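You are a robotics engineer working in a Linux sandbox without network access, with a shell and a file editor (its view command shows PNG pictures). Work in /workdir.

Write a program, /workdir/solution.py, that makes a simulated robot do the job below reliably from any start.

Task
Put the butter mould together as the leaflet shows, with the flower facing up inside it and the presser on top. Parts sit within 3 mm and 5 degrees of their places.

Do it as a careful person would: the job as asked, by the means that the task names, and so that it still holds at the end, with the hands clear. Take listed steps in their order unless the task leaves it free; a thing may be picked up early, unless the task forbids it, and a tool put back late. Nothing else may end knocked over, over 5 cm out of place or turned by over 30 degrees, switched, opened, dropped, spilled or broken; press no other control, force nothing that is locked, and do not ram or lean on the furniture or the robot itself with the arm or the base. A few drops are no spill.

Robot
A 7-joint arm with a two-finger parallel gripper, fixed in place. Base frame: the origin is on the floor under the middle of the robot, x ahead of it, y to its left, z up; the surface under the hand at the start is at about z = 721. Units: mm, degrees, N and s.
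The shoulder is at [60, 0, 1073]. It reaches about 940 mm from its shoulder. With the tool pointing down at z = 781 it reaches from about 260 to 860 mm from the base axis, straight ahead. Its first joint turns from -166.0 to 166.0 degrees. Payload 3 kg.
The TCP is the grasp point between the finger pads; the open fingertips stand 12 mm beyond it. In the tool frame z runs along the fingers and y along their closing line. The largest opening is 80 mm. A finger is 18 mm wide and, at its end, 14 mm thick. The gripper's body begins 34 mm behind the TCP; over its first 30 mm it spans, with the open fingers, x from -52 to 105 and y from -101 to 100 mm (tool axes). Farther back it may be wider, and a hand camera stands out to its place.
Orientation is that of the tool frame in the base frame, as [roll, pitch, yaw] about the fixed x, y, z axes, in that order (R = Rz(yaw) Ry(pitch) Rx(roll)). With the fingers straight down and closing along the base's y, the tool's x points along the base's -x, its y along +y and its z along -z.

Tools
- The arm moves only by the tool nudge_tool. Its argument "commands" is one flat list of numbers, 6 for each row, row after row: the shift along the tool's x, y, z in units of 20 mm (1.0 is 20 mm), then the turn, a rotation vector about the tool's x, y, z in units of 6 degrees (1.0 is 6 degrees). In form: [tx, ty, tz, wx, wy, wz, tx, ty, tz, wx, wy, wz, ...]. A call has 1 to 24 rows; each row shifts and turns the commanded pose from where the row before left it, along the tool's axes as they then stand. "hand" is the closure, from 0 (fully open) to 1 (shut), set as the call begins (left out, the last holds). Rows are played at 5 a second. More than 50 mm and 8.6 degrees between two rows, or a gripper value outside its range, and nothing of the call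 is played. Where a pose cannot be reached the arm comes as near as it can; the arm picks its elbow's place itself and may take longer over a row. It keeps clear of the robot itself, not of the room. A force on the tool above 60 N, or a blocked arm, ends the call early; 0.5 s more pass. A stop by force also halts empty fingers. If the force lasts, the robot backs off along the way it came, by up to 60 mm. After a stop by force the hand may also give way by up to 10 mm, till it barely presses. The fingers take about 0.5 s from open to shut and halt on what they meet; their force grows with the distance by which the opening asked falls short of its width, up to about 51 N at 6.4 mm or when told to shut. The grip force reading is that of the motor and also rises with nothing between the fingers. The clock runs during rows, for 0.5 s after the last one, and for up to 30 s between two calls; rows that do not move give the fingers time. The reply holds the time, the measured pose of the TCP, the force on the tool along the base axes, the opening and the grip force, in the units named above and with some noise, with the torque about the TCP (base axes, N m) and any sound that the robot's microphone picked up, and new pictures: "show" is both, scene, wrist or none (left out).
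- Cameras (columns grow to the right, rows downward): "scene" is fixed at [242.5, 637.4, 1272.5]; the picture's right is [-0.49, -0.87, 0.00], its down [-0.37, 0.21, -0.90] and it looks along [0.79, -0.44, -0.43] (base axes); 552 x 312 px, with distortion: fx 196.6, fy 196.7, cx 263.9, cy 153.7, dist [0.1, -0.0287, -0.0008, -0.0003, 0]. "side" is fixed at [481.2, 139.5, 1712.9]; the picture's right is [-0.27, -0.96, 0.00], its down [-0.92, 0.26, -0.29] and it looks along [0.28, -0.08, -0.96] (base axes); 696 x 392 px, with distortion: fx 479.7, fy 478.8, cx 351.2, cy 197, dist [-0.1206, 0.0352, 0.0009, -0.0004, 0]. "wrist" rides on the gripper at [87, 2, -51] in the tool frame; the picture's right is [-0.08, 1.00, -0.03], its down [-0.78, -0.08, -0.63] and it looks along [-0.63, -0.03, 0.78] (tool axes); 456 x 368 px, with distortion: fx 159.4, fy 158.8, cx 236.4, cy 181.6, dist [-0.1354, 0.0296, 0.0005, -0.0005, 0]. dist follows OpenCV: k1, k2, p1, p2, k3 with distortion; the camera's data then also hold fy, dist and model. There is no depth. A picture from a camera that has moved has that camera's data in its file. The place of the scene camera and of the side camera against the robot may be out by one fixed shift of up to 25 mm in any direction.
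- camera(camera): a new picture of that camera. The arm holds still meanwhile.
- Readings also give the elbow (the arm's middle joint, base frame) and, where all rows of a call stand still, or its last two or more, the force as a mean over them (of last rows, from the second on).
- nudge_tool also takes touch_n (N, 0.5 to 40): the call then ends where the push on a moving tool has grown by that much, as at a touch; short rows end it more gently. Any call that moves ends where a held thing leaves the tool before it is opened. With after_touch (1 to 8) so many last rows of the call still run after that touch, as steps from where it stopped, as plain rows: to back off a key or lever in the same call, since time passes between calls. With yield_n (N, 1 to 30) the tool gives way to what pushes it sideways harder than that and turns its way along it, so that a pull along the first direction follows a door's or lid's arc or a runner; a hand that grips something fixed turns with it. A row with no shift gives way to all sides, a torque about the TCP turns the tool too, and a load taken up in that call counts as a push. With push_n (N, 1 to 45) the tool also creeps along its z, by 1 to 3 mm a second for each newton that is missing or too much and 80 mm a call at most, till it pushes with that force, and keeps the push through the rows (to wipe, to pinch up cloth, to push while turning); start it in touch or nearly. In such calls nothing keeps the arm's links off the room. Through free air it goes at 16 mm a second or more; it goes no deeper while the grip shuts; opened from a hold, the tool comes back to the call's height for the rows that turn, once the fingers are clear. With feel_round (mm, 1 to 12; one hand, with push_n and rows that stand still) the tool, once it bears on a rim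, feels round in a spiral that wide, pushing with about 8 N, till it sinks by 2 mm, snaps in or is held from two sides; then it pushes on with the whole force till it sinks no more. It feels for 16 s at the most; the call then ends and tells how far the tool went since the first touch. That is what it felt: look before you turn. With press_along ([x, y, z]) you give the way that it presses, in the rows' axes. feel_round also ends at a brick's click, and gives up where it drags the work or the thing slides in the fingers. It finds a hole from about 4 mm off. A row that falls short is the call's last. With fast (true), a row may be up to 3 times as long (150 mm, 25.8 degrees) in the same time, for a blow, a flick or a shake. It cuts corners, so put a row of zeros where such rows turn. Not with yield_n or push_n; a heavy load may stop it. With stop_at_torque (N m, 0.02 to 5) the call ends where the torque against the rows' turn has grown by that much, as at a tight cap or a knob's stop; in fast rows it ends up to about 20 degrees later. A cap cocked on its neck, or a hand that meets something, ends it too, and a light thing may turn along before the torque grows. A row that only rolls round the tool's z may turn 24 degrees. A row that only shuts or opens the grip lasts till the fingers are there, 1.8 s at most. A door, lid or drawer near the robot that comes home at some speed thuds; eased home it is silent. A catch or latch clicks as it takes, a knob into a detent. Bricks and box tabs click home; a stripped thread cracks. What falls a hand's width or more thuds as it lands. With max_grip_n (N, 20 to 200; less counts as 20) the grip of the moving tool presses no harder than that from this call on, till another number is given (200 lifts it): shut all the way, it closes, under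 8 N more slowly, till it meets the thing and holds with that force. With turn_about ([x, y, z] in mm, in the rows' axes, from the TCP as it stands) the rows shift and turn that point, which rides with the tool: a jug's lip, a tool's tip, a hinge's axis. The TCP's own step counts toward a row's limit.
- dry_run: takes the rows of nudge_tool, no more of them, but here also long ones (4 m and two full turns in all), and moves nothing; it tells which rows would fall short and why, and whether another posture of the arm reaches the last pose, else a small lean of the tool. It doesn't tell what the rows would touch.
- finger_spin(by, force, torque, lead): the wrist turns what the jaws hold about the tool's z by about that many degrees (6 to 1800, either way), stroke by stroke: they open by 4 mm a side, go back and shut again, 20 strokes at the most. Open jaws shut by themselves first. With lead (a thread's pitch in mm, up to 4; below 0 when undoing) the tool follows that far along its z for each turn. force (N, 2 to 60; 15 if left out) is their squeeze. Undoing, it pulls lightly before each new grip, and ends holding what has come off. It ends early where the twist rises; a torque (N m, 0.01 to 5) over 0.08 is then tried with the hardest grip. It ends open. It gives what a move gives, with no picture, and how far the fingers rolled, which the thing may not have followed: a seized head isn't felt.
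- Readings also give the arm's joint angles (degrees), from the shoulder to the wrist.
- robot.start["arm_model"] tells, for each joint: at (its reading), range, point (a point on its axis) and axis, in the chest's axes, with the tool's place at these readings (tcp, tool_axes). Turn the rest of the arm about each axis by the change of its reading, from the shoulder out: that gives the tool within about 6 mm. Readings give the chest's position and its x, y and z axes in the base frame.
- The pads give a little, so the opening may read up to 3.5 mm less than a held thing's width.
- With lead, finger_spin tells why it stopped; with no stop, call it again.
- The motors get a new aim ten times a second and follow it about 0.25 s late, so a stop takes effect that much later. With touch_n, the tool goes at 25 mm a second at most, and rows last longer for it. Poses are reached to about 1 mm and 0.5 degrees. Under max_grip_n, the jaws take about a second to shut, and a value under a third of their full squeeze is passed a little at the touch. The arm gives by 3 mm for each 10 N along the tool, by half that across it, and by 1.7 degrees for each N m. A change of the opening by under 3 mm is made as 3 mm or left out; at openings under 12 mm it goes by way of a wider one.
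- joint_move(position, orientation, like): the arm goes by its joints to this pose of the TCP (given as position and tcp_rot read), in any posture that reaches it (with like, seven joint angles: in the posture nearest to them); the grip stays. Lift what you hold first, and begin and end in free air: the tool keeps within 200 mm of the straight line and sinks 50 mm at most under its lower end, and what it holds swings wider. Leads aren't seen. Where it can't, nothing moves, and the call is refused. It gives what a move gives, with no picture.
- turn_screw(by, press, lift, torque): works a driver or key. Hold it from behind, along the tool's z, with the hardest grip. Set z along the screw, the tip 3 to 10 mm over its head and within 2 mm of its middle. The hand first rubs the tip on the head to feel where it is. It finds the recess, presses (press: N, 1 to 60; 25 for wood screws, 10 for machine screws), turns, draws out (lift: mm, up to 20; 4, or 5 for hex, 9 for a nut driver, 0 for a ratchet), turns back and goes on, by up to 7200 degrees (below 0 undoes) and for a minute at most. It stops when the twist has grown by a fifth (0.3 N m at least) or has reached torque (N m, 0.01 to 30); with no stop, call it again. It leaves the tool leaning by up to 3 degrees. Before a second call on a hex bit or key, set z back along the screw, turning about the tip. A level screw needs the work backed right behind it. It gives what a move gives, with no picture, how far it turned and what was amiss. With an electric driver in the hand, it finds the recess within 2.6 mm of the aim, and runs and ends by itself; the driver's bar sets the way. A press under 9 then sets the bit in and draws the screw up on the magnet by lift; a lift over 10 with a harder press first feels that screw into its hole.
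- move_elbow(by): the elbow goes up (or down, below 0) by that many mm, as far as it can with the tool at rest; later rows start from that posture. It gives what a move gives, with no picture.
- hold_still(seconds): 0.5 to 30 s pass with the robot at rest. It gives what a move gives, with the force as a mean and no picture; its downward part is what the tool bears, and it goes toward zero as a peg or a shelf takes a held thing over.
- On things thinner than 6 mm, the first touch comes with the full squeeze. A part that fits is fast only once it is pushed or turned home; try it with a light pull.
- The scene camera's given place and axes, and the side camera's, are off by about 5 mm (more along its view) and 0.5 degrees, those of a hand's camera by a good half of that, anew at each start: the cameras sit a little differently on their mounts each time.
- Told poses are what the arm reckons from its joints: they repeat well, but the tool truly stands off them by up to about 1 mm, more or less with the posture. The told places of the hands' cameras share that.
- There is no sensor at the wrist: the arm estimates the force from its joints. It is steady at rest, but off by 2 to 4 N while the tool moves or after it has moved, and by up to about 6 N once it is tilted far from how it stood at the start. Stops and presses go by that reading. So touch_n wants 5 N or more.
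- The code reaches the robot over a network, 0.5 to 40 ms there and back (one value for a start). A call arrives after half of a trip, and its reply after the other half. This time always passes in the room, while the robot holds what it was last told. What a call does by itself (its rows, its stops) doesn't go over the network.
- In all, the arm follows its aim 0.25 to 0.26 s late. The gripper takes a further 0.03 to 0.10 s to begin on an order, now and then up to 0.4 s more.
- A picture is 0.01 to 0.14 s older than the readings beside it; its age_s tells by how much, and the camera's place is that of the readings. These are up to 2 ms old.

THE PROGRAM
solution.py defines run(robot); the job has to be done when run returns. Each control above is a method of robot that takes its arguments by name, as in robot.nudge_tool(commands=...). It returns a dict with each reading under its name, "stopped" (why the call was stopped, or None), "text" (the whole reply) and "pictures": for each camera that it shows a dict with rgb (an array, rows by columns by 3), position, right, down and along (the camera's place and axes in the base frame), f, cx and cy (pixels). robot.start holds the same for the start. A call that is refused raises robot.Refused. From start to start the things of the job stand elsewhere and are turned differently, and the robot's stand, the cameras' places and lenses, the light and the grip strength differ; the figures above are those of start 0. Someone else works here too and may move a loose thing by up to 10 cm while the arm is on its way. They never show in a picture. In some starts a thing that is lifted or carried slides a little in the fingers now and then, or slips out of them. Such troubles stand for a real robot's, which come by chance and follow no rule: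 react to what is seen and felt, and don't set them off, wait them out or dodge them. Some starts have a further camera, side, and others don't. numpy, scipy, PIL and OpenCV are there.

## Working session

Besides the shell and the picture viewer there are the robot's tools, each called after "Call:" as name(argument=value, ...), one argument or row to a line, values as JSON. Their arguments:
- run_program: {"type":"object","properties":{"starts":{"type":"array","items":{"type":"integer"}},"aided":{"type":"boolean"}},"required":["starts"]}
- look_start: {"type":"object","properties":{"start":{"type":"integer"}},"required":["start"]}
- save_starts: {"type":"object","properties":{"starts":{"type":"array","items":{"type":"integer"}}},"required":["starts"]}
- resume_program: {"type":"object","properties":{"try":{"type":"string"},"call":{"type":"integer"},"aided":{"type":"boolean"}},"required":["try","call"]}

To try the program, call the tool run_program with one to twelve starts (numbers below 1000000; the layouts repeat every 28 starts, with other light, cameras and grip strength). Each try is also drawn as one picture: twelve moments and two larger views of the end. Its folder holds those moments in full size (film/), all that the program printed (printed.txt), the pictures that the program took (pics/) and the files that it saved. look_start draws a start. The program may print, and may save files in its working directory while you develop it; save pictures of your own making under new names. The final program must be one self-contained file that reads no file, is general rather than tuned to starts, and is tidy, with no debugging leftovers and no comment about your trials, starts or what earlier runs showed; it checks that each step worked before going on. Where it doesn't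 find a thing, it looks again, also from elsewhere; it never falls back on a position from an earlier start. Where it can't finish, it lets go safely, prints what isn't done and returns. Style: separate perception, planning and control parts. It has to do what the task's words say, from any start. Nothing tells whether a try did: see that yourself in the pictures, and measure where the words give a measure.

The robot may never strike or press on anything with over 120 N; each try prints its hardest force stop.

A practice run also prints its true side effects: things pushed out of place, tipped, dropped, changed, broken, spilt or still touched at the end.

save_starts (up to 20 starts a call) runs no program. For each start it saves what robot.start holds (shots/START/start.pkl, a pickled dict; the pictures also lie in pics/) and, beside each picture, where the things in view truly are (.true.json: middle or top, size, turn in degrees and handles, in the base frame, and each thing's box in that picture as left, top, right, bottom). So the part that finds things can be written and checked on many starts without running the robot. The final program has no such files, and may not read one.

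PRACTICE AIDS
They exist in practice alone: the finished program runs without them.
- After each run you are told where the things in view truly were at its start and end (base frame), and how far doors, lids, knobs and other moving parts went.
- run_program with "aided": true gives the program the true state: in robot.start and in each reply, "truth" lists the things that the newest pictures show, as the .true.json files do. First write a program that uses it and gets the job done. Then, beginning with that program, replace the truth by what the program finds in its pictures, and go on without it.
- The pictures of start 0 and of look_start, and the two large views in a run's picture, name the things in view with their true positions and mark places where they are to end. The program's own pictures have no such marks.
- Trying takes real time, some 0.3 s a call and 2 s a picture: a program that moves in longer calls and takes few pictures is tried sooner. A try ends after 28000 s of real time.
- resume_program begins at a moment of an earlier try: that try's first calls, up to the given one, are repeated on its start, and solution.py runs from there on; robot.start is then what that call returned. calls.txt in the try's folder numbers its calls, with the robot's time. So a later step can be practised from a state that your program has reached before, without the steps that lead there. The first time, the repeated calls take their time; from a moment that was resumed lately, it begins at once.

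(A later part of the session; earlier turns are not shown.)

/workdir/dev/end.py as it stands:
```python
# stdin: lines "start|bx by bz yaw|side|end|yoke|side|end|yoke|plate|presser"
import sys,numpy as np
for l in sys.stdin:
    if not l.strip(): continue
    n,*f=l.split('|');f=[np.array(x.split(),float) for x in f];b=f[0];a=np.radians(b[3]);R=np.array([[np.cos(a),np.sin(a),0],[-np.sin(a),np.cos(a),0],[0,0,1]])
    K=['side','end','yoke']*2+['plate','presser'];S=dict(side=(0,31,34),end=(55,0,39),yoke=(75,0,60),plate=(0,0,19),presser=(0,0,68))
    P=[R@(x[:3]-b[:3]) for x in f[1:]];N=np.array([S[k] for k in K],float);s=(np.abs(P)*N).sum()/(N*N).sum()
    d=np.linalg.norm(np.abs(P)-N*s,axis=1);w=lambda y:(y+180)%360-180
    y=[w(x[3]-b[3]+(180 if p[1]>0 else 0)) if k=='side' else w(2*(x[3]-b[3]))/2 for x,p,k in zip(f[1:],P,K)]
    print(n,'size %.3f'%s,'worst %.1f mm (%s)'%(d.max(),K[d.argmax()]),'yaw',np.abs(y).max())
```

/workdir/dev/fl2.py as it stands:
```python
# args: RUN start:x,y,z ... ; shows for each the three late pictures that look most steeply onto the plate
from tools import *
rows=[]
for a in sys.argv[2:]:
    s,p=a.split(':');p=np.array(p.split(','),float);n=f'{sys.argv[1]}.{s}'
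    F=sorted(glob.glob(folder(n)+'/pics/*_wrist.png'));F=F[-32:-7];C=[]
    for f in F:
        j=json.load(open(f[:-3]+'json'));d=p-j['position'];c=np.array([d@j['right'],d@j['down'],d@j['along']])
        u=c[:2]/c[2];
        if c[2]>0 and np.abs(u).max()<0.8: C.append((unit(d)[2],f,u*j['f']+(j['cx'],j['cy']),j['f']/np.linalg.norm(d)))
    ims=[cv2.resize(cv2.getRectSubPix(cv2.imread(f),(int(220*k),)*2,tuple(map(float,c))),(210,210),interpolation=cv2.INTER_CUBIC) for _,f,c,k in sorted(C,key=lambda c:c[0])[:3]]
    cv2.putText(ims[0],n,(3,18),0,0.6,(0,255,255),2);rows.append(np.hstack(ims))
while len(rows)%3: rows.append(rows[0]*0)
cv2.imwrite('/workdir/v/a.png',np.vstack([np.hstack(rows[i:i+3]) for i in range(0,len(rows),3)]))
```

View /workdir/v/a.png

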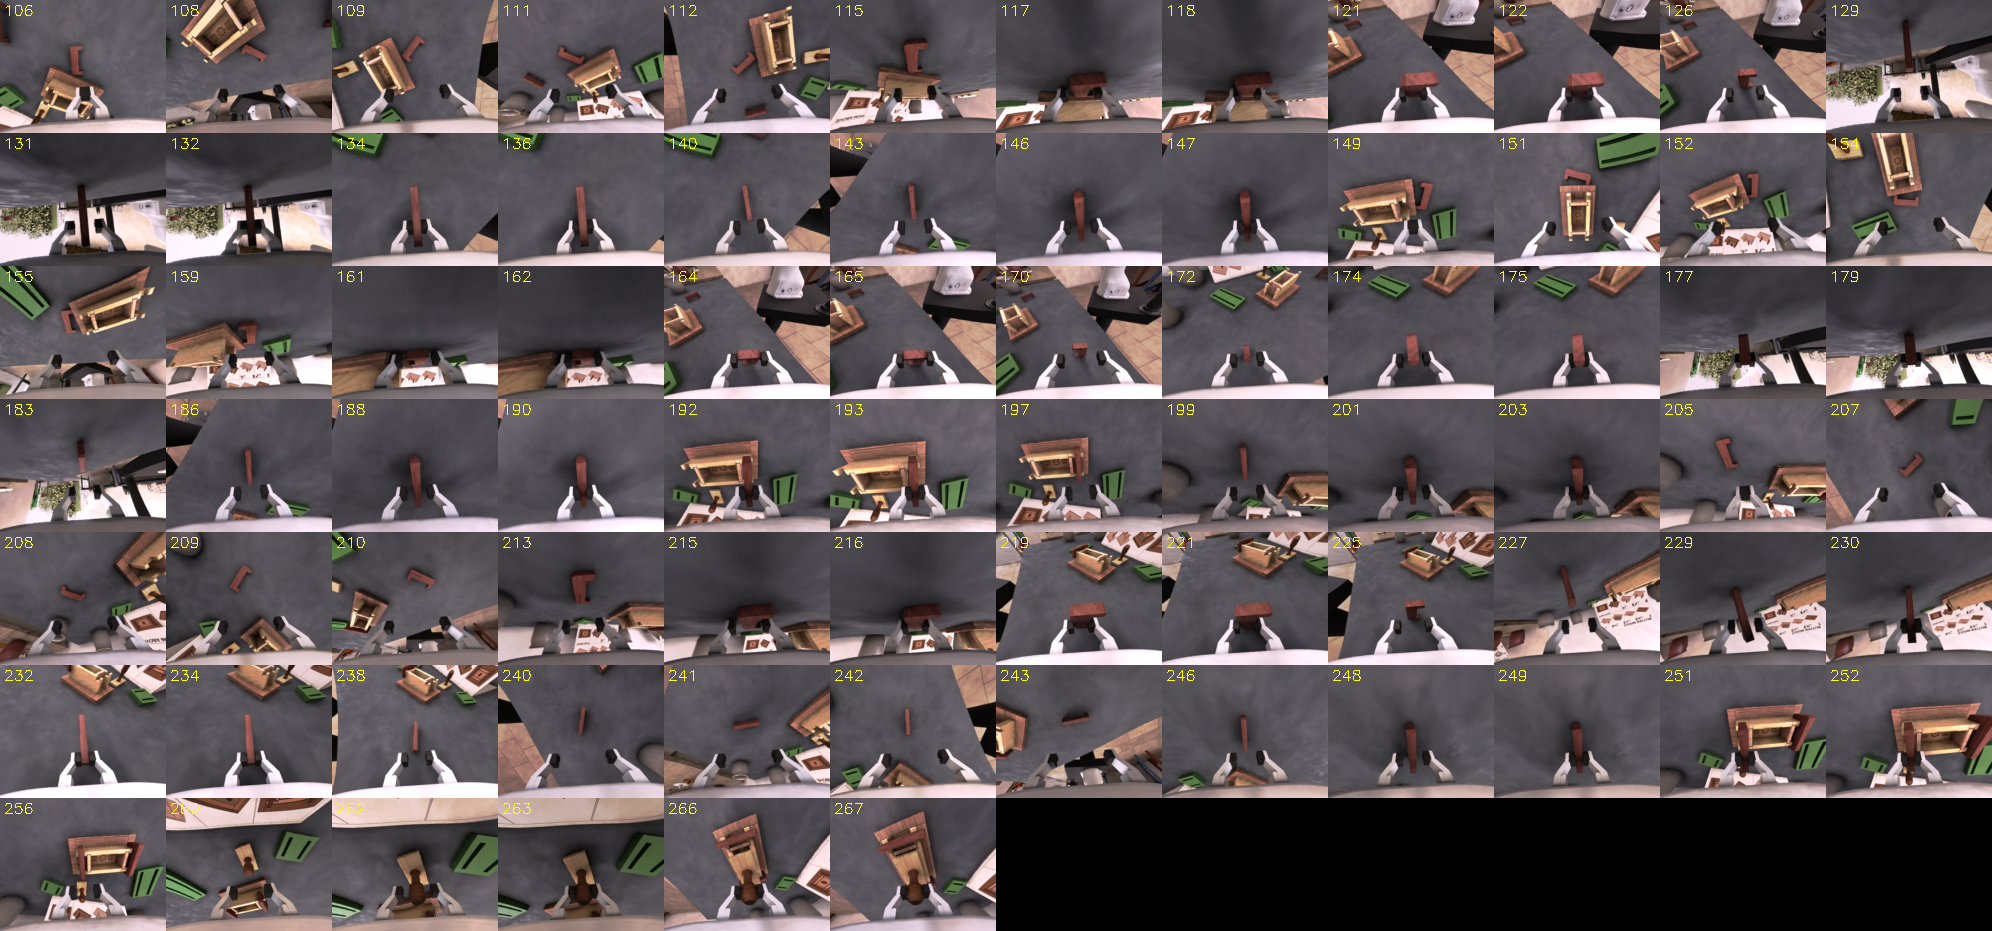

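Call:
run_program(
  starts=[236,237,238,239,240,241,242,243,244,245,246,247],
)

```text
start 236: the program ran to its end; ended at 330 s after 138 calls; force stops 0; side effects: none; picture: runs/034_start236/film.png
truly, at the start (base frame, mm): mould board middle [646.0, 24.0, 737.0], turned -131.0 degrees; mould side middle [658.0, 195.0, 763.0], turned 170.0 degrees; mould end middle [826.0, -118.0, 758.0], turned 117.0 degrees; mould yoke middle [866.0, -285.0, 746.0], turned 0.0 degrees; mould side middle [668.0, 251.0, 763.0], turned -10.0 degrees; mould end middle [852.0, -168.0, 758.0], turned 117.0 degrees; mould yoke middle [562.0, -248.0, 746.0], turned 31.0 degrees; flower plate middle [886.0, 135.0, 734.0], turned -62.0 degrees; butter presser middle [809.0, 46.0, 765.0], turned 48.0 degrees
truly, at the end (base frame, mm): mould board middle [645.0, 24.0, 737.0], turned -131.0 degrees; mould side middle [668.0, 4.0, 769.0], turned 49.0 degrees; mould end middle [611.0, -16.0, 773.0], turned -131.0 degrees; mould yoke middle [599.0, -30.0, 793.0], turned -131.0 degrees; mould side middle [623.0, 43.0, 769.0], turned -131.0 degrees; mould end middle [679.0, 63.0, 773.0], turned -131.0 degrees; mould yoke middle [691.0, 77.0, 793.0], turned 49.0 degrees; flower plate middle [645.0, 24.0, 755.0], turned -130.0 degrees; butter presser middle [646.0, 23.0, 801.0], turned -131.0 degrees; short drying stand middle [839.0, -143.0, 735.0], turned -63.0 degrees; long drying stand middle [663.0, 225.0, 735.0], turned -10.0 degrees

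start 237: the program ran to its end; ended at 285 s after 112 calls; force stops 0; side effects: none; picture: runs/034_start237/film.png
truly, at the start (base frame, mm): mould board middle [585.0, 44.0, 722.0], turned 16.0 degrees; mould side middle [726.0, 190.0, 749.0], turned 173.0 degrees; mould end middle [778.0, -21.0, 744.0], turned -100.0 degrees; mould yoke middle [500.0, -186.0, 731.0], turned -91.0 degrees; mould side middle [733.0, 248.0, 749.0], turned -7.0 degrees; mould end middle [789.0, 35.0, 744.0], turned -100.0 degrees; mould yoke middle [589.0, -262.0, 731.0], turned 168.0 degrees; flower plate middle [779.0, -281.0, 719.0], turned -108.0 degrees; butter presser middle [699.0, -214.0, 751.0], turned -115.0 degrees; long drying stand middle [729.0, 219.0, 720.0], turned -7.0 degrees; short drying stand middle [784.0, 7.0, 720.0], turned 80.0 degrees
truly, at the end (base frame, mm): mould board middle [585.0, 44.0, 722.0], turned 16.0 degrees; mould side middle [593.0, 16.0, 754.0], turned 16.0 degrees; mould end middle [636.0, 59.0, 759.0], turned -164.0 degrees; mould yoke middle [655.0, 65.0, 779.0], turned -164.0 degrees; mould side middle [577.0, 73.0, 754.0], turned -164.0 degrees; mould end middle [535.0, 30.0, 759.0], turned 16.0 degrees; mould yoke middle [516.0, 24.0, 779.0], turned -164.0 degrees; flower plate middle [586.0, 45.0, 740.0], turned 16.0 degrees; butter presser middle [585.0, 45.0, 787.0], turned -164.0 degrees; short drying stand middle [784.0, 7.0, 720.0], turned 80.0 degrees; long drying stand middle [729.0, 219.0, 720.0], turned -7.0 degrees; butter mould leaflet middle [1012.0, 41.0, 847.0], turned -93.0 degrees

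start 238: the program ran to its end; ended at 285 s after 114 calls; force stops 0; side effects: none; picture: runs/034_start238/film.png
truly, at the start (base frame, mm): mould board middle [603.0, 117.0, 725.0], turned 134.0 degrees; mould side middle [599.0, 355.0, 751.0], turned 178.0 degrees; mould end middle [818.0, -45.0, 746.0], turned 124.0 degrees; mould yoke middle [758.0, -196.0, 734.0], turned -27.0 degrees; mould side middle [601.0, 410.0, 751.0], turned -2.0 degrees; mould end middle [849.0, -92.0, 746.0], turned 124.0 degrees; mould yoke middle [513.0, -64.0, 734.0], turned 40.0 degrees; flower plate middle [830.0, 241.0, 722.0], turned -126.0 degrees; butter presser middle [777.0, 59.0, 753.0], turned 92.0 degrees; stoneware butter crock middle [757.0, -389.0, 766.0], turned -135.0 degrees
truly, at the end (base frame, mm): mould board middle [604.0, 117.0, 725.0], turned 134.0 degrees; mould side middle [625.0, 137.0, 756.0], turned 134.0 degrees; mould end middle [640.0, 80.0, 761.0], turned 134.0 degrees; mould yoke middle [557.0, 167.0, 781.0], turned -46.0 degrees; mould side middle [584.0, 97.0, 756.0], turned -46.0 degrees; mould end middle [569.0, 153.0, 761.0], turned -45.0 degrees; mould yoke middle [653.0, 66.0, 781.0], turned 134.0 degrees; flower plate middle [606.0, 117.0, 743.0], turned -46.0 degrees; butter presser middle [605.0, 116.0, 788.0], turned -46.0 degrees; long drying stand middle [600.0, 383.0, 723.0], turned -2.0 degrees; short drying stand middle [833.0, -68.0, 723.0], turned -56.0 degrees; butter mould leaflet middle [1016.0, 89.0, 838.0], turned -83.0 degrees

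start 239: the program ran to its end; ended at 298 s after 124 calls; force stops 0; side effects: none; picture: runs/034_start239/film.png
truly, at the start (base frame, mm): mould board middle [619.0, 149.0, 726.0], turned 164.0 degrees; mould side middle [607.0, 325.0, 753.0], turned 177.0 degrees; mould end middle [772.0, -2.0, 748.0], turned 92.0 degrees; mould yoke middle [687.0, -39.0, 735.0], turned 168.0 degrees; mould side middle [609.0, 383.0, 753.0], turned -3.0 degrees; mould end middle [774.0, -61.0, 748.0], turned 92.0 degrees; mould yoke middle [578.0, -18.0, 735.0], turned 109.0 degrees; flower plate middle [791.0, 359.0, 723.0], turned -96.0 degrees; butter presser middle [793.0, 148.0, 755.0], turned -120.0 degrees; long drying stand middle [608.0, 354.0, 724.0], turned -3.0 degrees
truly, at the end (base frame, mm): mould board middle [619.0, 149.0, 726.0], turned 163.0 degrees; mould side middle [627.0, 179.0, 759.0], turned 163.0 degrees; mould end middle [670.0, 134.0, 764.0], turned 163.0 degrees; mould yoke middle [548.0, 171.0, 784.0], turned 163.0 degrees; mould side middle [610.0, 121.0, 759.0], turned -17.0 degrees; mould end middle [567.0, 165.0, 764.0], turned 163.0 degrees; mould yoke middle [688.0, 129.0, 784.0], turned 163.0 degrees; flower plate middle [619.0, 149.0, 744.0], turned -17.0 degrees; butter presser middle [618.0, 150.0, 792.0], turned 163.0 degrees; short drying stand middle [773.0, -30.0, 724.0], turned -88.0 degrees; long drying stand middle [608.0, 354.0, 724.0], turned -3.0 degrees; butter mould leaflet middle [996.0, 82.0, 843.0], turned -93.0 degrees

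start 240: the program ran to its end; ended at 271 s after 114 calls; force stops 0; side effects: none; picture: runs/034_start240/film.png
truly, at the start (base frame, mm): mould board middle [561.0, 140.0, 725.0], turned -24.0 degrees; mould side middle [618.0, 317.0, 753.0], turned 168.0 degrees; mould end middle [765.0, -21.0, 748.0], turned 115.0 degrees; mould yoke middle [626.0, -175.0, 735.0], turned 21.0 degrees; mould side middle [630.0, 375.0, 753.0], turned -12.0 degrees; mould end middle [790.0, -75.0, 748.0], turned 115.0 degrees; mould yoke middle [667.0, -66.0, 735.0], turned -139.0 degrees; flower plate middle [798.0, 131.0, 722.0], turned -11.0 degrees; butter presser middle [493.0, -35.0, 755.0], turned 7.0 degrees; short drying stand middle [778.0, -48.0, 723.0], turned -65.0 degrees; stoneware butter crock middle [720.0, -407.0, 764.0], turned -144.0 degrees
truly, at the end (base frame, mm): mould board middle [560.0, 140.0, 725.0], turned -24.0 degrees; mould side middle [572.0, 169.0, 759.0], turned 156.0 degrees; mould end middle [610.0, 118.0, 764.0], turned 156.0 degrees; mould yoke middle [628.0, 111.0, 784.0], turned -24.0 degrees; mould side middle [547.0, 112.0, 759.0], turned -24.0 degrees; mould end middle [509.0, 162.0, 763.0], turned 156.0 degrees; mould yoke middle [491.0, 171.0, 784.0], turned -24.0 degrees; flower plate middle [560.0, 140.0, 744.0], turned 156.0 degrees; butter presser middle [559.0, 141.0, 792.0], turned -24.0 degrees; long drying stand middle [624.0, 346.0, 723.0], turned -12.0 degrees; short drying stand middle [778.0, -48.0, 723.0], turned -65.0 degrees; butter mould leaflet middle [984.0, 154.0, 848.0], turned -85.0 degrees

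start 241: the program ran to its end; ended at 286 s after 115 calls; force stops 0; side effects: none; picture: runs/034_start241/film.png
truly, at the start (base frame, mm): mould board middle [650.0, -45.0, 723.0], turned -164.0 degrees; mould side middle [621.0, 123.0, 750.0], turned 162.0 degrees; mould end middle [726.0, -209.0, 745.0], turned 97.0 degrees; mould yoke middle [832.0, -76.0, 733.0], turned -45.0 degrees; mould side middle [639.0, 179.0, 750.0], turned -18.0 degrees; mould end middle [733.0, -267.0, 745.0], turned 97.0 degrees; mould yoke middle [546.0, -211.0, 733.0], turned -21.0 degrees; flower plate middle [837.0, 148.0, 720.0], turned 170.0 degrees; butter presser middle [615.0, -298.0, 752.0], turned 82.0 degrees; short drying stand middle [729.0, -238.0, 721.0], turned -83.0 degrees; long drying stand middle [630.0, 151.0, 721.0], turned -18.0 degrees
truly, at the end (base frame, mm): mould board middle [650.0, -44.0, 723.0], turned -165.0 degrees; mould side middle [659.0, -74.0, 756.0], turned 15.0 degrees; mould end middle [702.0, -30.0, 761.0], turned -165.0 degrees; mould yoke middle [580.0, -64.0, 781.0], turned 15.0 degrees; mould side middle [643.0, -15.0, 756.0], turned -165.0 degrees; mould end middle [599.0, -58.0, 761.0], turned 15.0 degrees; mould yoke middle [721.0, -26.0, 781.0], turned 15.0 degrees; flower plate middle [652.0, -44.0, 741.0], turned 15.0 degrees; butter presser middle [650.0, -44.0, 789.0], turned -165.0 degrees; short drying stand middle [729.0, -237.0, 721.0], turned -84.0 degrees; long drying stand middle [630.0, 151.0, 721.0], turned -18.0 degrees; butter mould leaflet middle [1011.0, -79.0, 854.0], turned -96.0 degrees

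start 242: the program ran to its end; ended at 271 s after 113 calls; force stops 0; side effects: none; picture: runs/034_start242/film.png
truly, at the start (base frame, mm): mould board middle [603.0, 190.0, 732.0], turned 165.0 degrees; mould side middle [735.0, 349.0, 758.0], turned -173.0 degrees; mould end middle [792.0, -27.0, 753.0], turned 89.0 degrees; mould yoke middle [574.0, 35.0, 741.0], turned -108.0 degrees; mould side middle [728.0, 405.0, 758.0], turned 7.0 degrees; mould end middle [791.0, -83.0, 753.0], turned 89.0 degrees; mould yoke middle [709.0, -203.0, 741.0], turned 137.0 degrees; flower plate middle [826.0, 188.0, 729.0], turned -177.0 degrees; butter presser middle [782.0, 104.0, 760.0], turned 140.0 degrees
truly, at the end (base frame, mm): mould board middle [603.0, 189.0, 732.0], turned 165.0 degrees; mould side middle [610.0, 218.0, 764.0], turned 165.0 degrees; mould end middle [653.0, 176.0, 768.0], turned 165.0 degrees; mould yoke middle [535.0, 208.0, 788.0], turned -15.0 degrees; mould side middle [595.0, 161.0, 764.0], turned -15.0 degrees; mould end middle [553.0, 203.0, 768.0], turned 165.0 degrees; mould yoke middle [671.0, 171.0, 788.0], turned 165.0 degrees; flower plate middle [603.0, 189.0, 749.0], turned -15.0 degrees; butter presser middle [604.0, 189.0, 796.0], turned 165.0 degrees; short drying stand middle [792.0, -55.0, 730.0], turned -91.0 degrees; long drying stand middle [732.0, 375.0, 730.0], turned 7.0 degrees; butter mould leaflet middle [989.0, 90.0, 861.0], turned -96.0 degrees

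start 243: the program ran to its end; ended at 374 s after 155 calls; force stops 0; side effects: none; picture: runs/034_start243/film.png
truly, at the start (base frame, mm): mould board middle [671.0, 119.0, 737.0], turned -80.0 degrees; mould side middle [575.0, 313.0, 764.0], turned 174.0 degrees; mould end middle [723.0, -64.0, 760.0], turned 83.0 degrees; mould yoke middle [726.0, -175.0, 747.0], turned -85.0 degrees; mould side middle [581.0, 371.0, 764.0], turned -6.0 degrees; mould end middle [716.0, -122.0, 760.0], turned 83.0 degrees; mould yoke middle [583.0, -55.0, 747.0], turned -48.0 degrees; flower plate middle [794.0, 201.0, 734.0], turned -90.0 degrees; butter presser middle [846.0, 20.0, 766.0], turned -85.0 degrees; short drying stand middle [720.0, -93.0, 735.0], turned -97.0 degrees
truly, at the end (base frame, mm): mould board middle [670.0, 119.0, 737.0], turned -80.0 degrees; mould side middle [640.0, 114.0, 770.0], turned -80.0 degrees; mould end middle [679.0, 67.0, 775.0], turned 100.0 degrees; mould yoke middle [657.0, 191.0, 795.0], turned 101.0 degrees; mould side middle [699.0, 125.0, 770.0], turned 100.0 degrees; mould end middle [660.0, 172.0, 775.0], turned 100.0 degrees; mould yoke middle [683.0, 48.0, 795.0], turned -79.0 degrees; flower plate middle [670.0, 119.0, 756.0], turned -80.0 degrees; butter presser middle [669.0, 121.0, 803.0], turned 100.0 degrees; short drying stand middle [722.0, -96.0, 735.0], turned -97.0 degrees; long drying stand middle [578.0, 343.0, 735.0], turned -6.0 degrees; butter mould leaflet middle [989.0, 142.0, 859.0], turned -78.0 degrees
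Looking again: the yoke has slipped out of the fingers.

start 244: the program ran to its end; ended at 301 s after 123 calls; force stops 0; side effects: none; picture: runs/034_start244/film.png
truly, at the start (base frame, mm): mould board middle [603.0, 119.0, 728.0], turned -173.0 degrees; mould side middle [763.0, 266.0, 756.0], turned 155.0 degrees; mould end middle [833.0, -81.0, 751.0], turned 95.0 degrees; mould yoke middle [746.0, -237.0, 738.0], turned 94.0 degrees; mould side middle [789.0, 320.0, 756.0], turned -25.0 degrees; mould end middle [838.0, -141.0, 751.0], turned 95.0 degrees; mould yoke middle [521.0, -210.0, 738.0], turned 41.0 degrees; flower plate middle [634.0, -96.0, 725.0], turned 166.0 degrees; butter presser middle [785.0, 99.0, 758.0], turned -96.0 degrees
truly, at the end (base frame, mm): mould board middle [603.0, 119.0, 728.0], turned -174.0 degrees; mould side middle [606.0, 88.0, 762.0], turned 6.0 degrees; mould end middle [657.0, 124.0, 767.0], turned -174.0 degrees; mould yoke middle [528.0, 110.0, 788.0], turned -174.0 degrees; mould side middle [599.0, 150.0, 762.0], turned -174.0 degrees; mould end middle [548.0, 112.0, 767.0], turned -174.0 degrees; mould yoke middle [677.0, 127.0, 788.0], turned -174.0 degrees; flower plate middle [603.0, 119.0, 747.0], turned -174.0 degrees; butter presser middle [603.0, 118.0, 796.0], turned -174.0 degrees; long drying stand middle [776.0, 292.0, 726.0], turned -25.0 degrees; short drying stand middle [835.0, -111.0, 726.0], turned -85.0 degrees; butter mould leaflet middle [1031.0, 36.0, 845.0], turned -93.0 degrees

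start 245: the program ran to its end; ended at 273 s after 112 calls; force stops 0; side effects: none; picture: runs/034_start245/film.png
truly, at the start (base frame, mm): mould board middle [599.0, 11.0, 738.0], turned -101.0 degrees; mould side middle [683.0, 206.0, 765.0], turned 158.0 degrees; mould end middle [746.0, -58.0, 760.0], turned 55.0 degrees; mould yoke middle [528.0, -271.0, 747.0], turned -138.0 degrees; mould side middle [705.0, 260.0, 765.0], turned -22.0 degrees; mould end middle [713.0, -105.0, 760.0], turned 55.0 degrees; mould yoke middle [670.0, -230.0, 747.0], turned 134.0 degrees; flower plate middle [854.0, 51.0, 735.0], turned 56.0 degrees; butter presser middle [855.0, -69.0, 766.0], turned -8.0 degrees; long drying stand middle [694.0, 233.0, 736.0], turned -22.0 degrees
truly, at the end (base frame, mm): mould board middle [599.0, 12.0, 738.0], turned -101.0 degrees; mould side middle [628.0, 6.0, 770.0], turned 79.0 degrees; mould end middle [609.0, 63.0, 775.0], turned 79.0 degrees; mould yoke middle [613.0, 82.0, 795.0], turned 79.0 degrees; mould side middle [569.0, 17.0, 770.0], turned -101.0 degrees; mould end middle [588.0, -40.0, 775.0], turned 79.0 degrees; mould yoke middle [584.0, -59.0, 795.0], turned -101.0 degrees; flower plate middle [599.0, 11.0, 756.0], turned 78.0 degrees; butter presser middle [598.0, 11.0, 803.0], turned -101.0 degrees; short drying stand middle [730.0, -81.0, 736.0], turned -125.0 degrees; long drying stand middle [694.0, 233.0, 736.0], turned -23.0 degrees; butter mould leaflet middle [1049.0, 36.0, 861.0], turned -89.0 degrees

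start 246: the program ran to its end; ended at 305 s after 129 calls; force stops 0; side effects: none; picture: runs/034_start246/film.png
truly, at the start (base frame, mm): mould board middle [590.0, 13.0, 730.0], turned 157.0 degrees; mould side middle [624.0, 234.0, 758.0], turned -146.0 degrees; mould end middle [775.0, -55.0, 753.0], turned 107.0 degrees; mould yoke middle [788.0, -271.0, 740.0], turned -98.0 degrees; mould side middle [590.0, 284.0, 758.0], turned 34.0 degrees; mould end middle [793.0, -112.0, 753.0], turned 107.0 degrees; mould yoke middle [539.0, -138.0, 740.0], turned -161.0 degrees; flower plate middle [783.0, 160.0, 727.0], turned -110.0 degrees; butter presser middle [663.0, -172.0, 760.0], turned -10.0 degrees; short drying stand middle [784.0, -83.0, 728.0], turned -73.0 degrees; long drying stand middle [607.0, 259.0, 728.0], turned 34.0 degrees
truly, at the end (base frame, mm): mould board middle [590.0, 13.0, 730.0], turned 157.0 degrees; mould side middle [601.0, 42.0, 764.0], turned 158.0 degrees; mould end middle [640.0, -9.0, 769.0], turned 157.0 degrees; mould yoke middle [520.0, 42.0, 790.0], turned -22.0 degrees; mould side middle [577.0, -16.0, 764.0], turned -23.0 degrees; mould end middle [538.0, 34.0, 769.0], turned 157.0 degrees; mould yoke middle [658.0, -15.0, 790.0], turned 158.0 degrees; flower plate middle [590.0, 13.0, 749.0], turned -23.0 degrees; butter presser middle [589.0, 12.0, 798.0], turned -22.0 degrees; short drying stand middle [784.0, -83.0, 728.0], turned -73.0 degrees; long drying stand middle [607.0, 259.0, 728.0], turned 34.0 degrees; butter mould leaflet middle [1001.0, -91.0, 841.0], turned -96.0 degrees
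Looking again: the yoke doesn't seem to sit right.

start 247: the program ran to its end; ended at 270 s after 114 calls; force stops 0; side effects: none; picture: runs/034_start247/film.png
truly, at the start (base frame, mm): mould board middle [545.0, 345.0, 730.0], turned 107.0 degrees; mould side middle [556.0, 587.0, 758.0], turned 179.0 degrees; mould end middle [680.0, 154.0, 753.0], turned 55.0 degrees; mould yoke middle [553.0, 94.0, 740.0], turned 179.0 degrees; mould side middle [557.0, 647.0, 758.0], turned -1.0 degrees; mould end middle [646.0, 105.0, 753.0], turned 55.0 degrees; mould yoke middle [430.0, 98.0, 740.0], turned 168.0 degrees; flower plate middle [722.0, 411.0, 727.0], turned -62.0 degrees; butter presser middle [733.0, 230.0, 760.0], turned -116.0 degrees; long drying stand middle [556.0, 617.0, 728.0], turned -1.0 degrees
truly, at the end (base frame, mm): mould board middle [545.0, 344.0, 730.0], turned 107.0 degrees; mould side middle [575.0, 354.0, 764.0], turned 107.0 degrees; mould end middle [562.0, 292.0, 769.0], turned 107.0 degrees; mould yoke middle [568.0, 274.0, 790.0], turned 107.0 degrees; mould side middle [516.0, 336.0, 764.0], turned -73.0 degrees; mould end middle [530.0, 397.0, 769.0], turned 107.0 degrees; mould yoke middle [523.0, 416.0, 790.0], turned 107.0 degrees; flower plate middle [546.0, 345.0, 749.0], turned -73.0 degrees; butter presser middle [545.0, 345.0, 798.0], turned -73.0 degrees; short drying stand middle [663.0, 129.0, 728.0], turned -125.0 degrees; long drying stand middle [556.0, 617.0, 728.0], turned -1.0 degrees; butter mould leaflet middle [898.0, 468.0, 845.0], turned -81.0 degrees
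```

```bash
cd /workdir/dev; python3 end.py <<'E'
236|645 24 737 -131|668 4 769 49|611 -16 773 -131|599 -30 793 -131|623 43 769 -131|679 63 773 -131|691 77 793 49|645 24 755 -130|646 23 801 -131
237|585 44 722 16|593 16 754 16|636 59 759 -164|655 65 779 -164|577 73 754 -164|535 30 759 16|516 24 779 -164|586 45 740 16|585 45 787 -164
238|604 117 725 134|625 137 756 134|640 80 761 134|557 167 781 -46|584 97 756 -46|569 153 761 -45|653 66 781 134|606 117 743 -46|605 116 788 -46
239|619 149 726 163|627 179 759 163|670 134 764 163|548 171 784 163|610 121 759 -17|567 165 764 163|688 129 784 163|619 149 744 -17|618 150 792 163
240|560 140 725 -24|572 169 759 156|610 118 764 156|628 111 784 -24|547 112 759 -24|509 162 763 156|491 171 784 -24|560 140 744 156|559 141 792 -24
241|650 -44 723 -165|659 -74 756 15|702 -30 761 -165|580 -64 781 15|643 -15 756 -165|599 -58 761 15|721 -26 781 15|652 -44 741 15|650 -44 789 -165
242|603 189 732 165|610 218 764 165|653 176 768 165|535 208 788 -15|595 161 764 -15|553 203 768 165|671 171 788 165|603 189 749 -15|604 189 796 165
243|670 119 737 -80|640 114 770 -80|679 67 775 100|657 191 795 101|699 125 770 100|660 172 775 100|683 48 795 -79|670 119 756 -80|669 121 803 100
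244|603 119 728 -174|606 88 762 6|657 124 767 -174|528 110 788 -174|599 150 762 -174|548 112 767 -174|677 127 788 -174|603 119 747 -174|603 118 796 -174
245|599 12 738 -101|628 6 770 79|609 63 775 79|613 82 795 79|569 17 770 -101|588 -40 775 79|584 -59 795 -101|599 11 756 78|598 11 803 -101
246|590 13 730 157|601 42 764 158|640 -9 769 157|520 42 790 -22|577 -16 764 -23|538 34 769 157|658 -15 790 158|590 13 749 -23|589 12 798 -22
247|545 344 730 107|575 354 764 107|562 292 769 107|568 274 790 107|516 336 764 -73|530 397 769 107|523 416 790 107|546 345 749 -73|545 345 798 -73
E
python3 fl2.py 34 236:645,24,763 237:586,45,748 238:606,117,751 239:619,149,752 240:560,140,752 241:652,-44,749 242:603,189,757 243:670,119,764 244:603,119,755 245:599,11,764 246:590,13,757 247:546,345,757
cd ..; md5sum solution.py runs/034_start247/solution.py; grep -nE "open\(|pickle|truth|import |print\(" solution.py; sed -n '1,22p' solution.py
```

```text
236 size 0.940 worst 1.4 mm (presser) yaw 1.0
237 size 0.956 worst 1.7 mm (yoke) yaw 0.0
238 size 0.927 worst 2.0 mm (plate) yaw 1.0
239 size 0.972 worst 1.6 mm (yoke) yaw 0.0
240 size 0.993 worst 1.5 mm (presser) yaw 0.0
241 size 0.972 worst 2.1 mm (plate) yaw 0.0
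242 size 0.938 worst 1.1 mm (side) yaw 0.0
243 size 0.970 worst 2.2 mm (presser) yaw 1.0
244 size 1.000 worst 1.3 mm (end) yaw 0.0
245 size 0.955 worst 1.5 mm (yoke) yaw 1.0
246 size 1.000 worst 1.7 mm (yoke) yaw 1.0
247 size 0.997 worst 1.9 mm (yoke) yaw 0.0
3bb6556cc52c8928faa063fd94326611  solution.py
3bb6556cc52c8928faa063fd94326611  runs/034_start247/solution.py
7:from collections import namedtuple
8:from contextlib import suppress
9:from functools import cached_property
11:import cv2
12:import numpy as np
13:from scipy.spatial import ConvexHull
14:from scipy.spatial.transform import Rotation
1940:                print(f"Looking again: {trouble}.")
1950:        print("Not done:", ", ".join(self.scene.to_do()) or "the last check")
"""Puts the butter mould together in the leaflet's order: flower plate, sides, ends, yokes, presser.

Perception fits models of the parts to the wrist camera's pictures, planning chooses grips, views
and paths that are in reach and clear of things, and control moves the arm and checks each step.
Lengths are in mm and angles in degrees; poses are 4 x 4 matrices in the base frame.
"""
from collections import namedtuple
from contextlib import suppress
from functools import cached_property

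import cv2
import numpy as np
from scipy.spatial import ConvexHull
from scipy.spatial.transform import Rotation

# ======================================================================================
# Geometry
# ======================================================================================

X, Y, Z = np.eye(3)
WOOD, BROWN, GREEN, PAPER = range(4)
```

View /workdir/v/a.png

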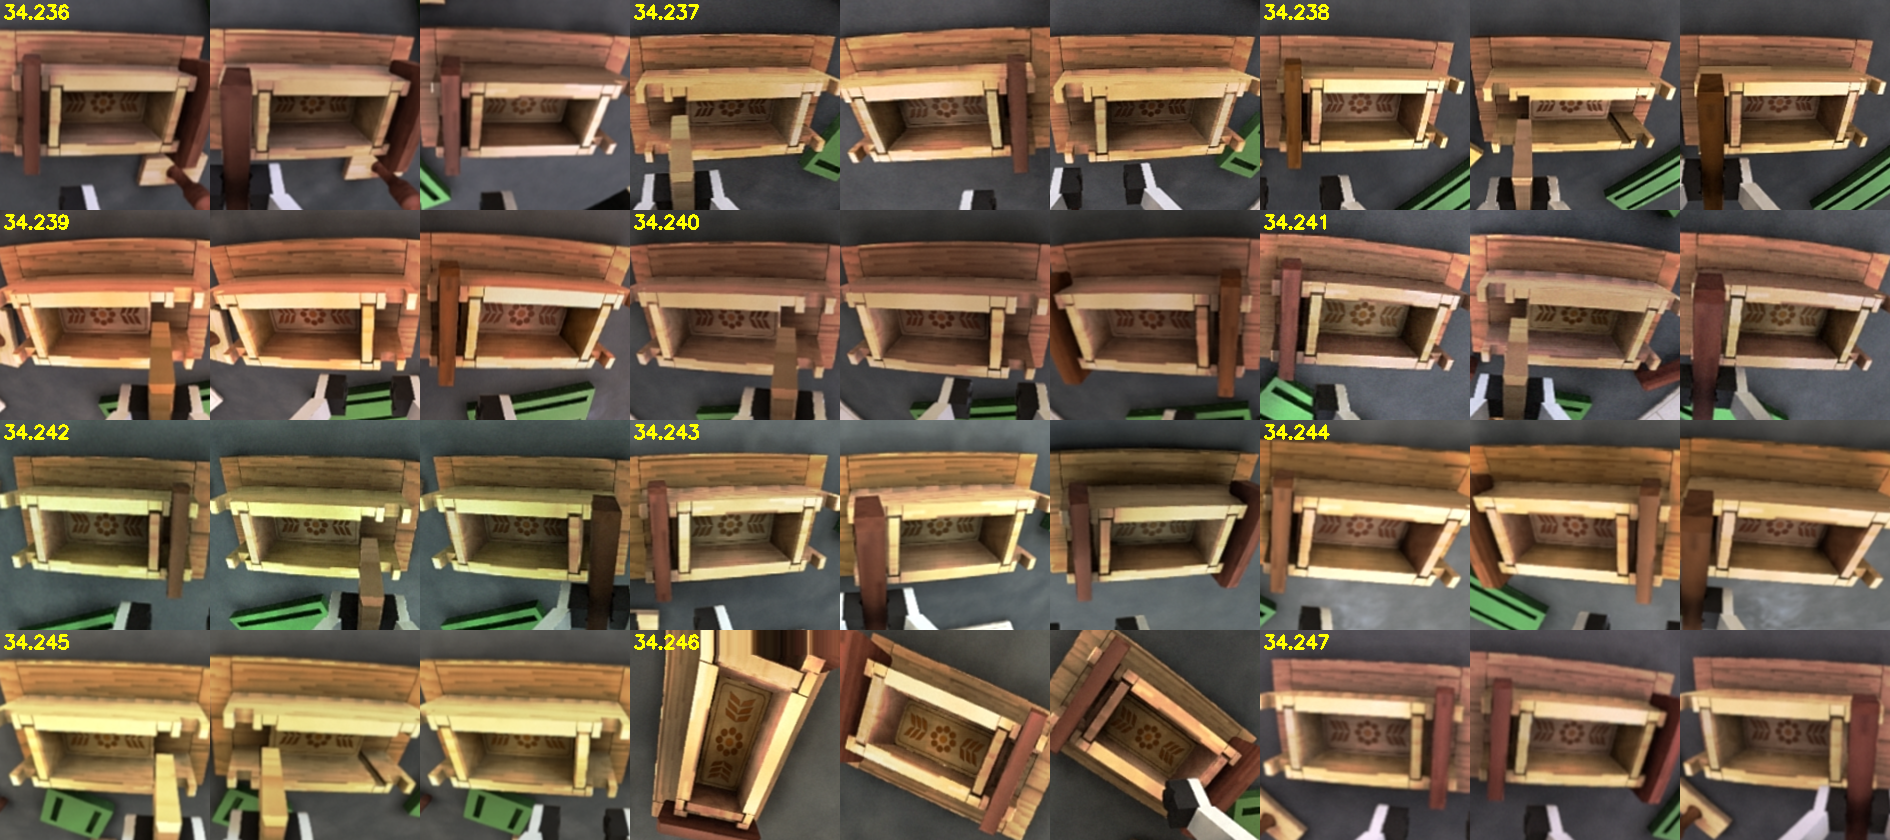

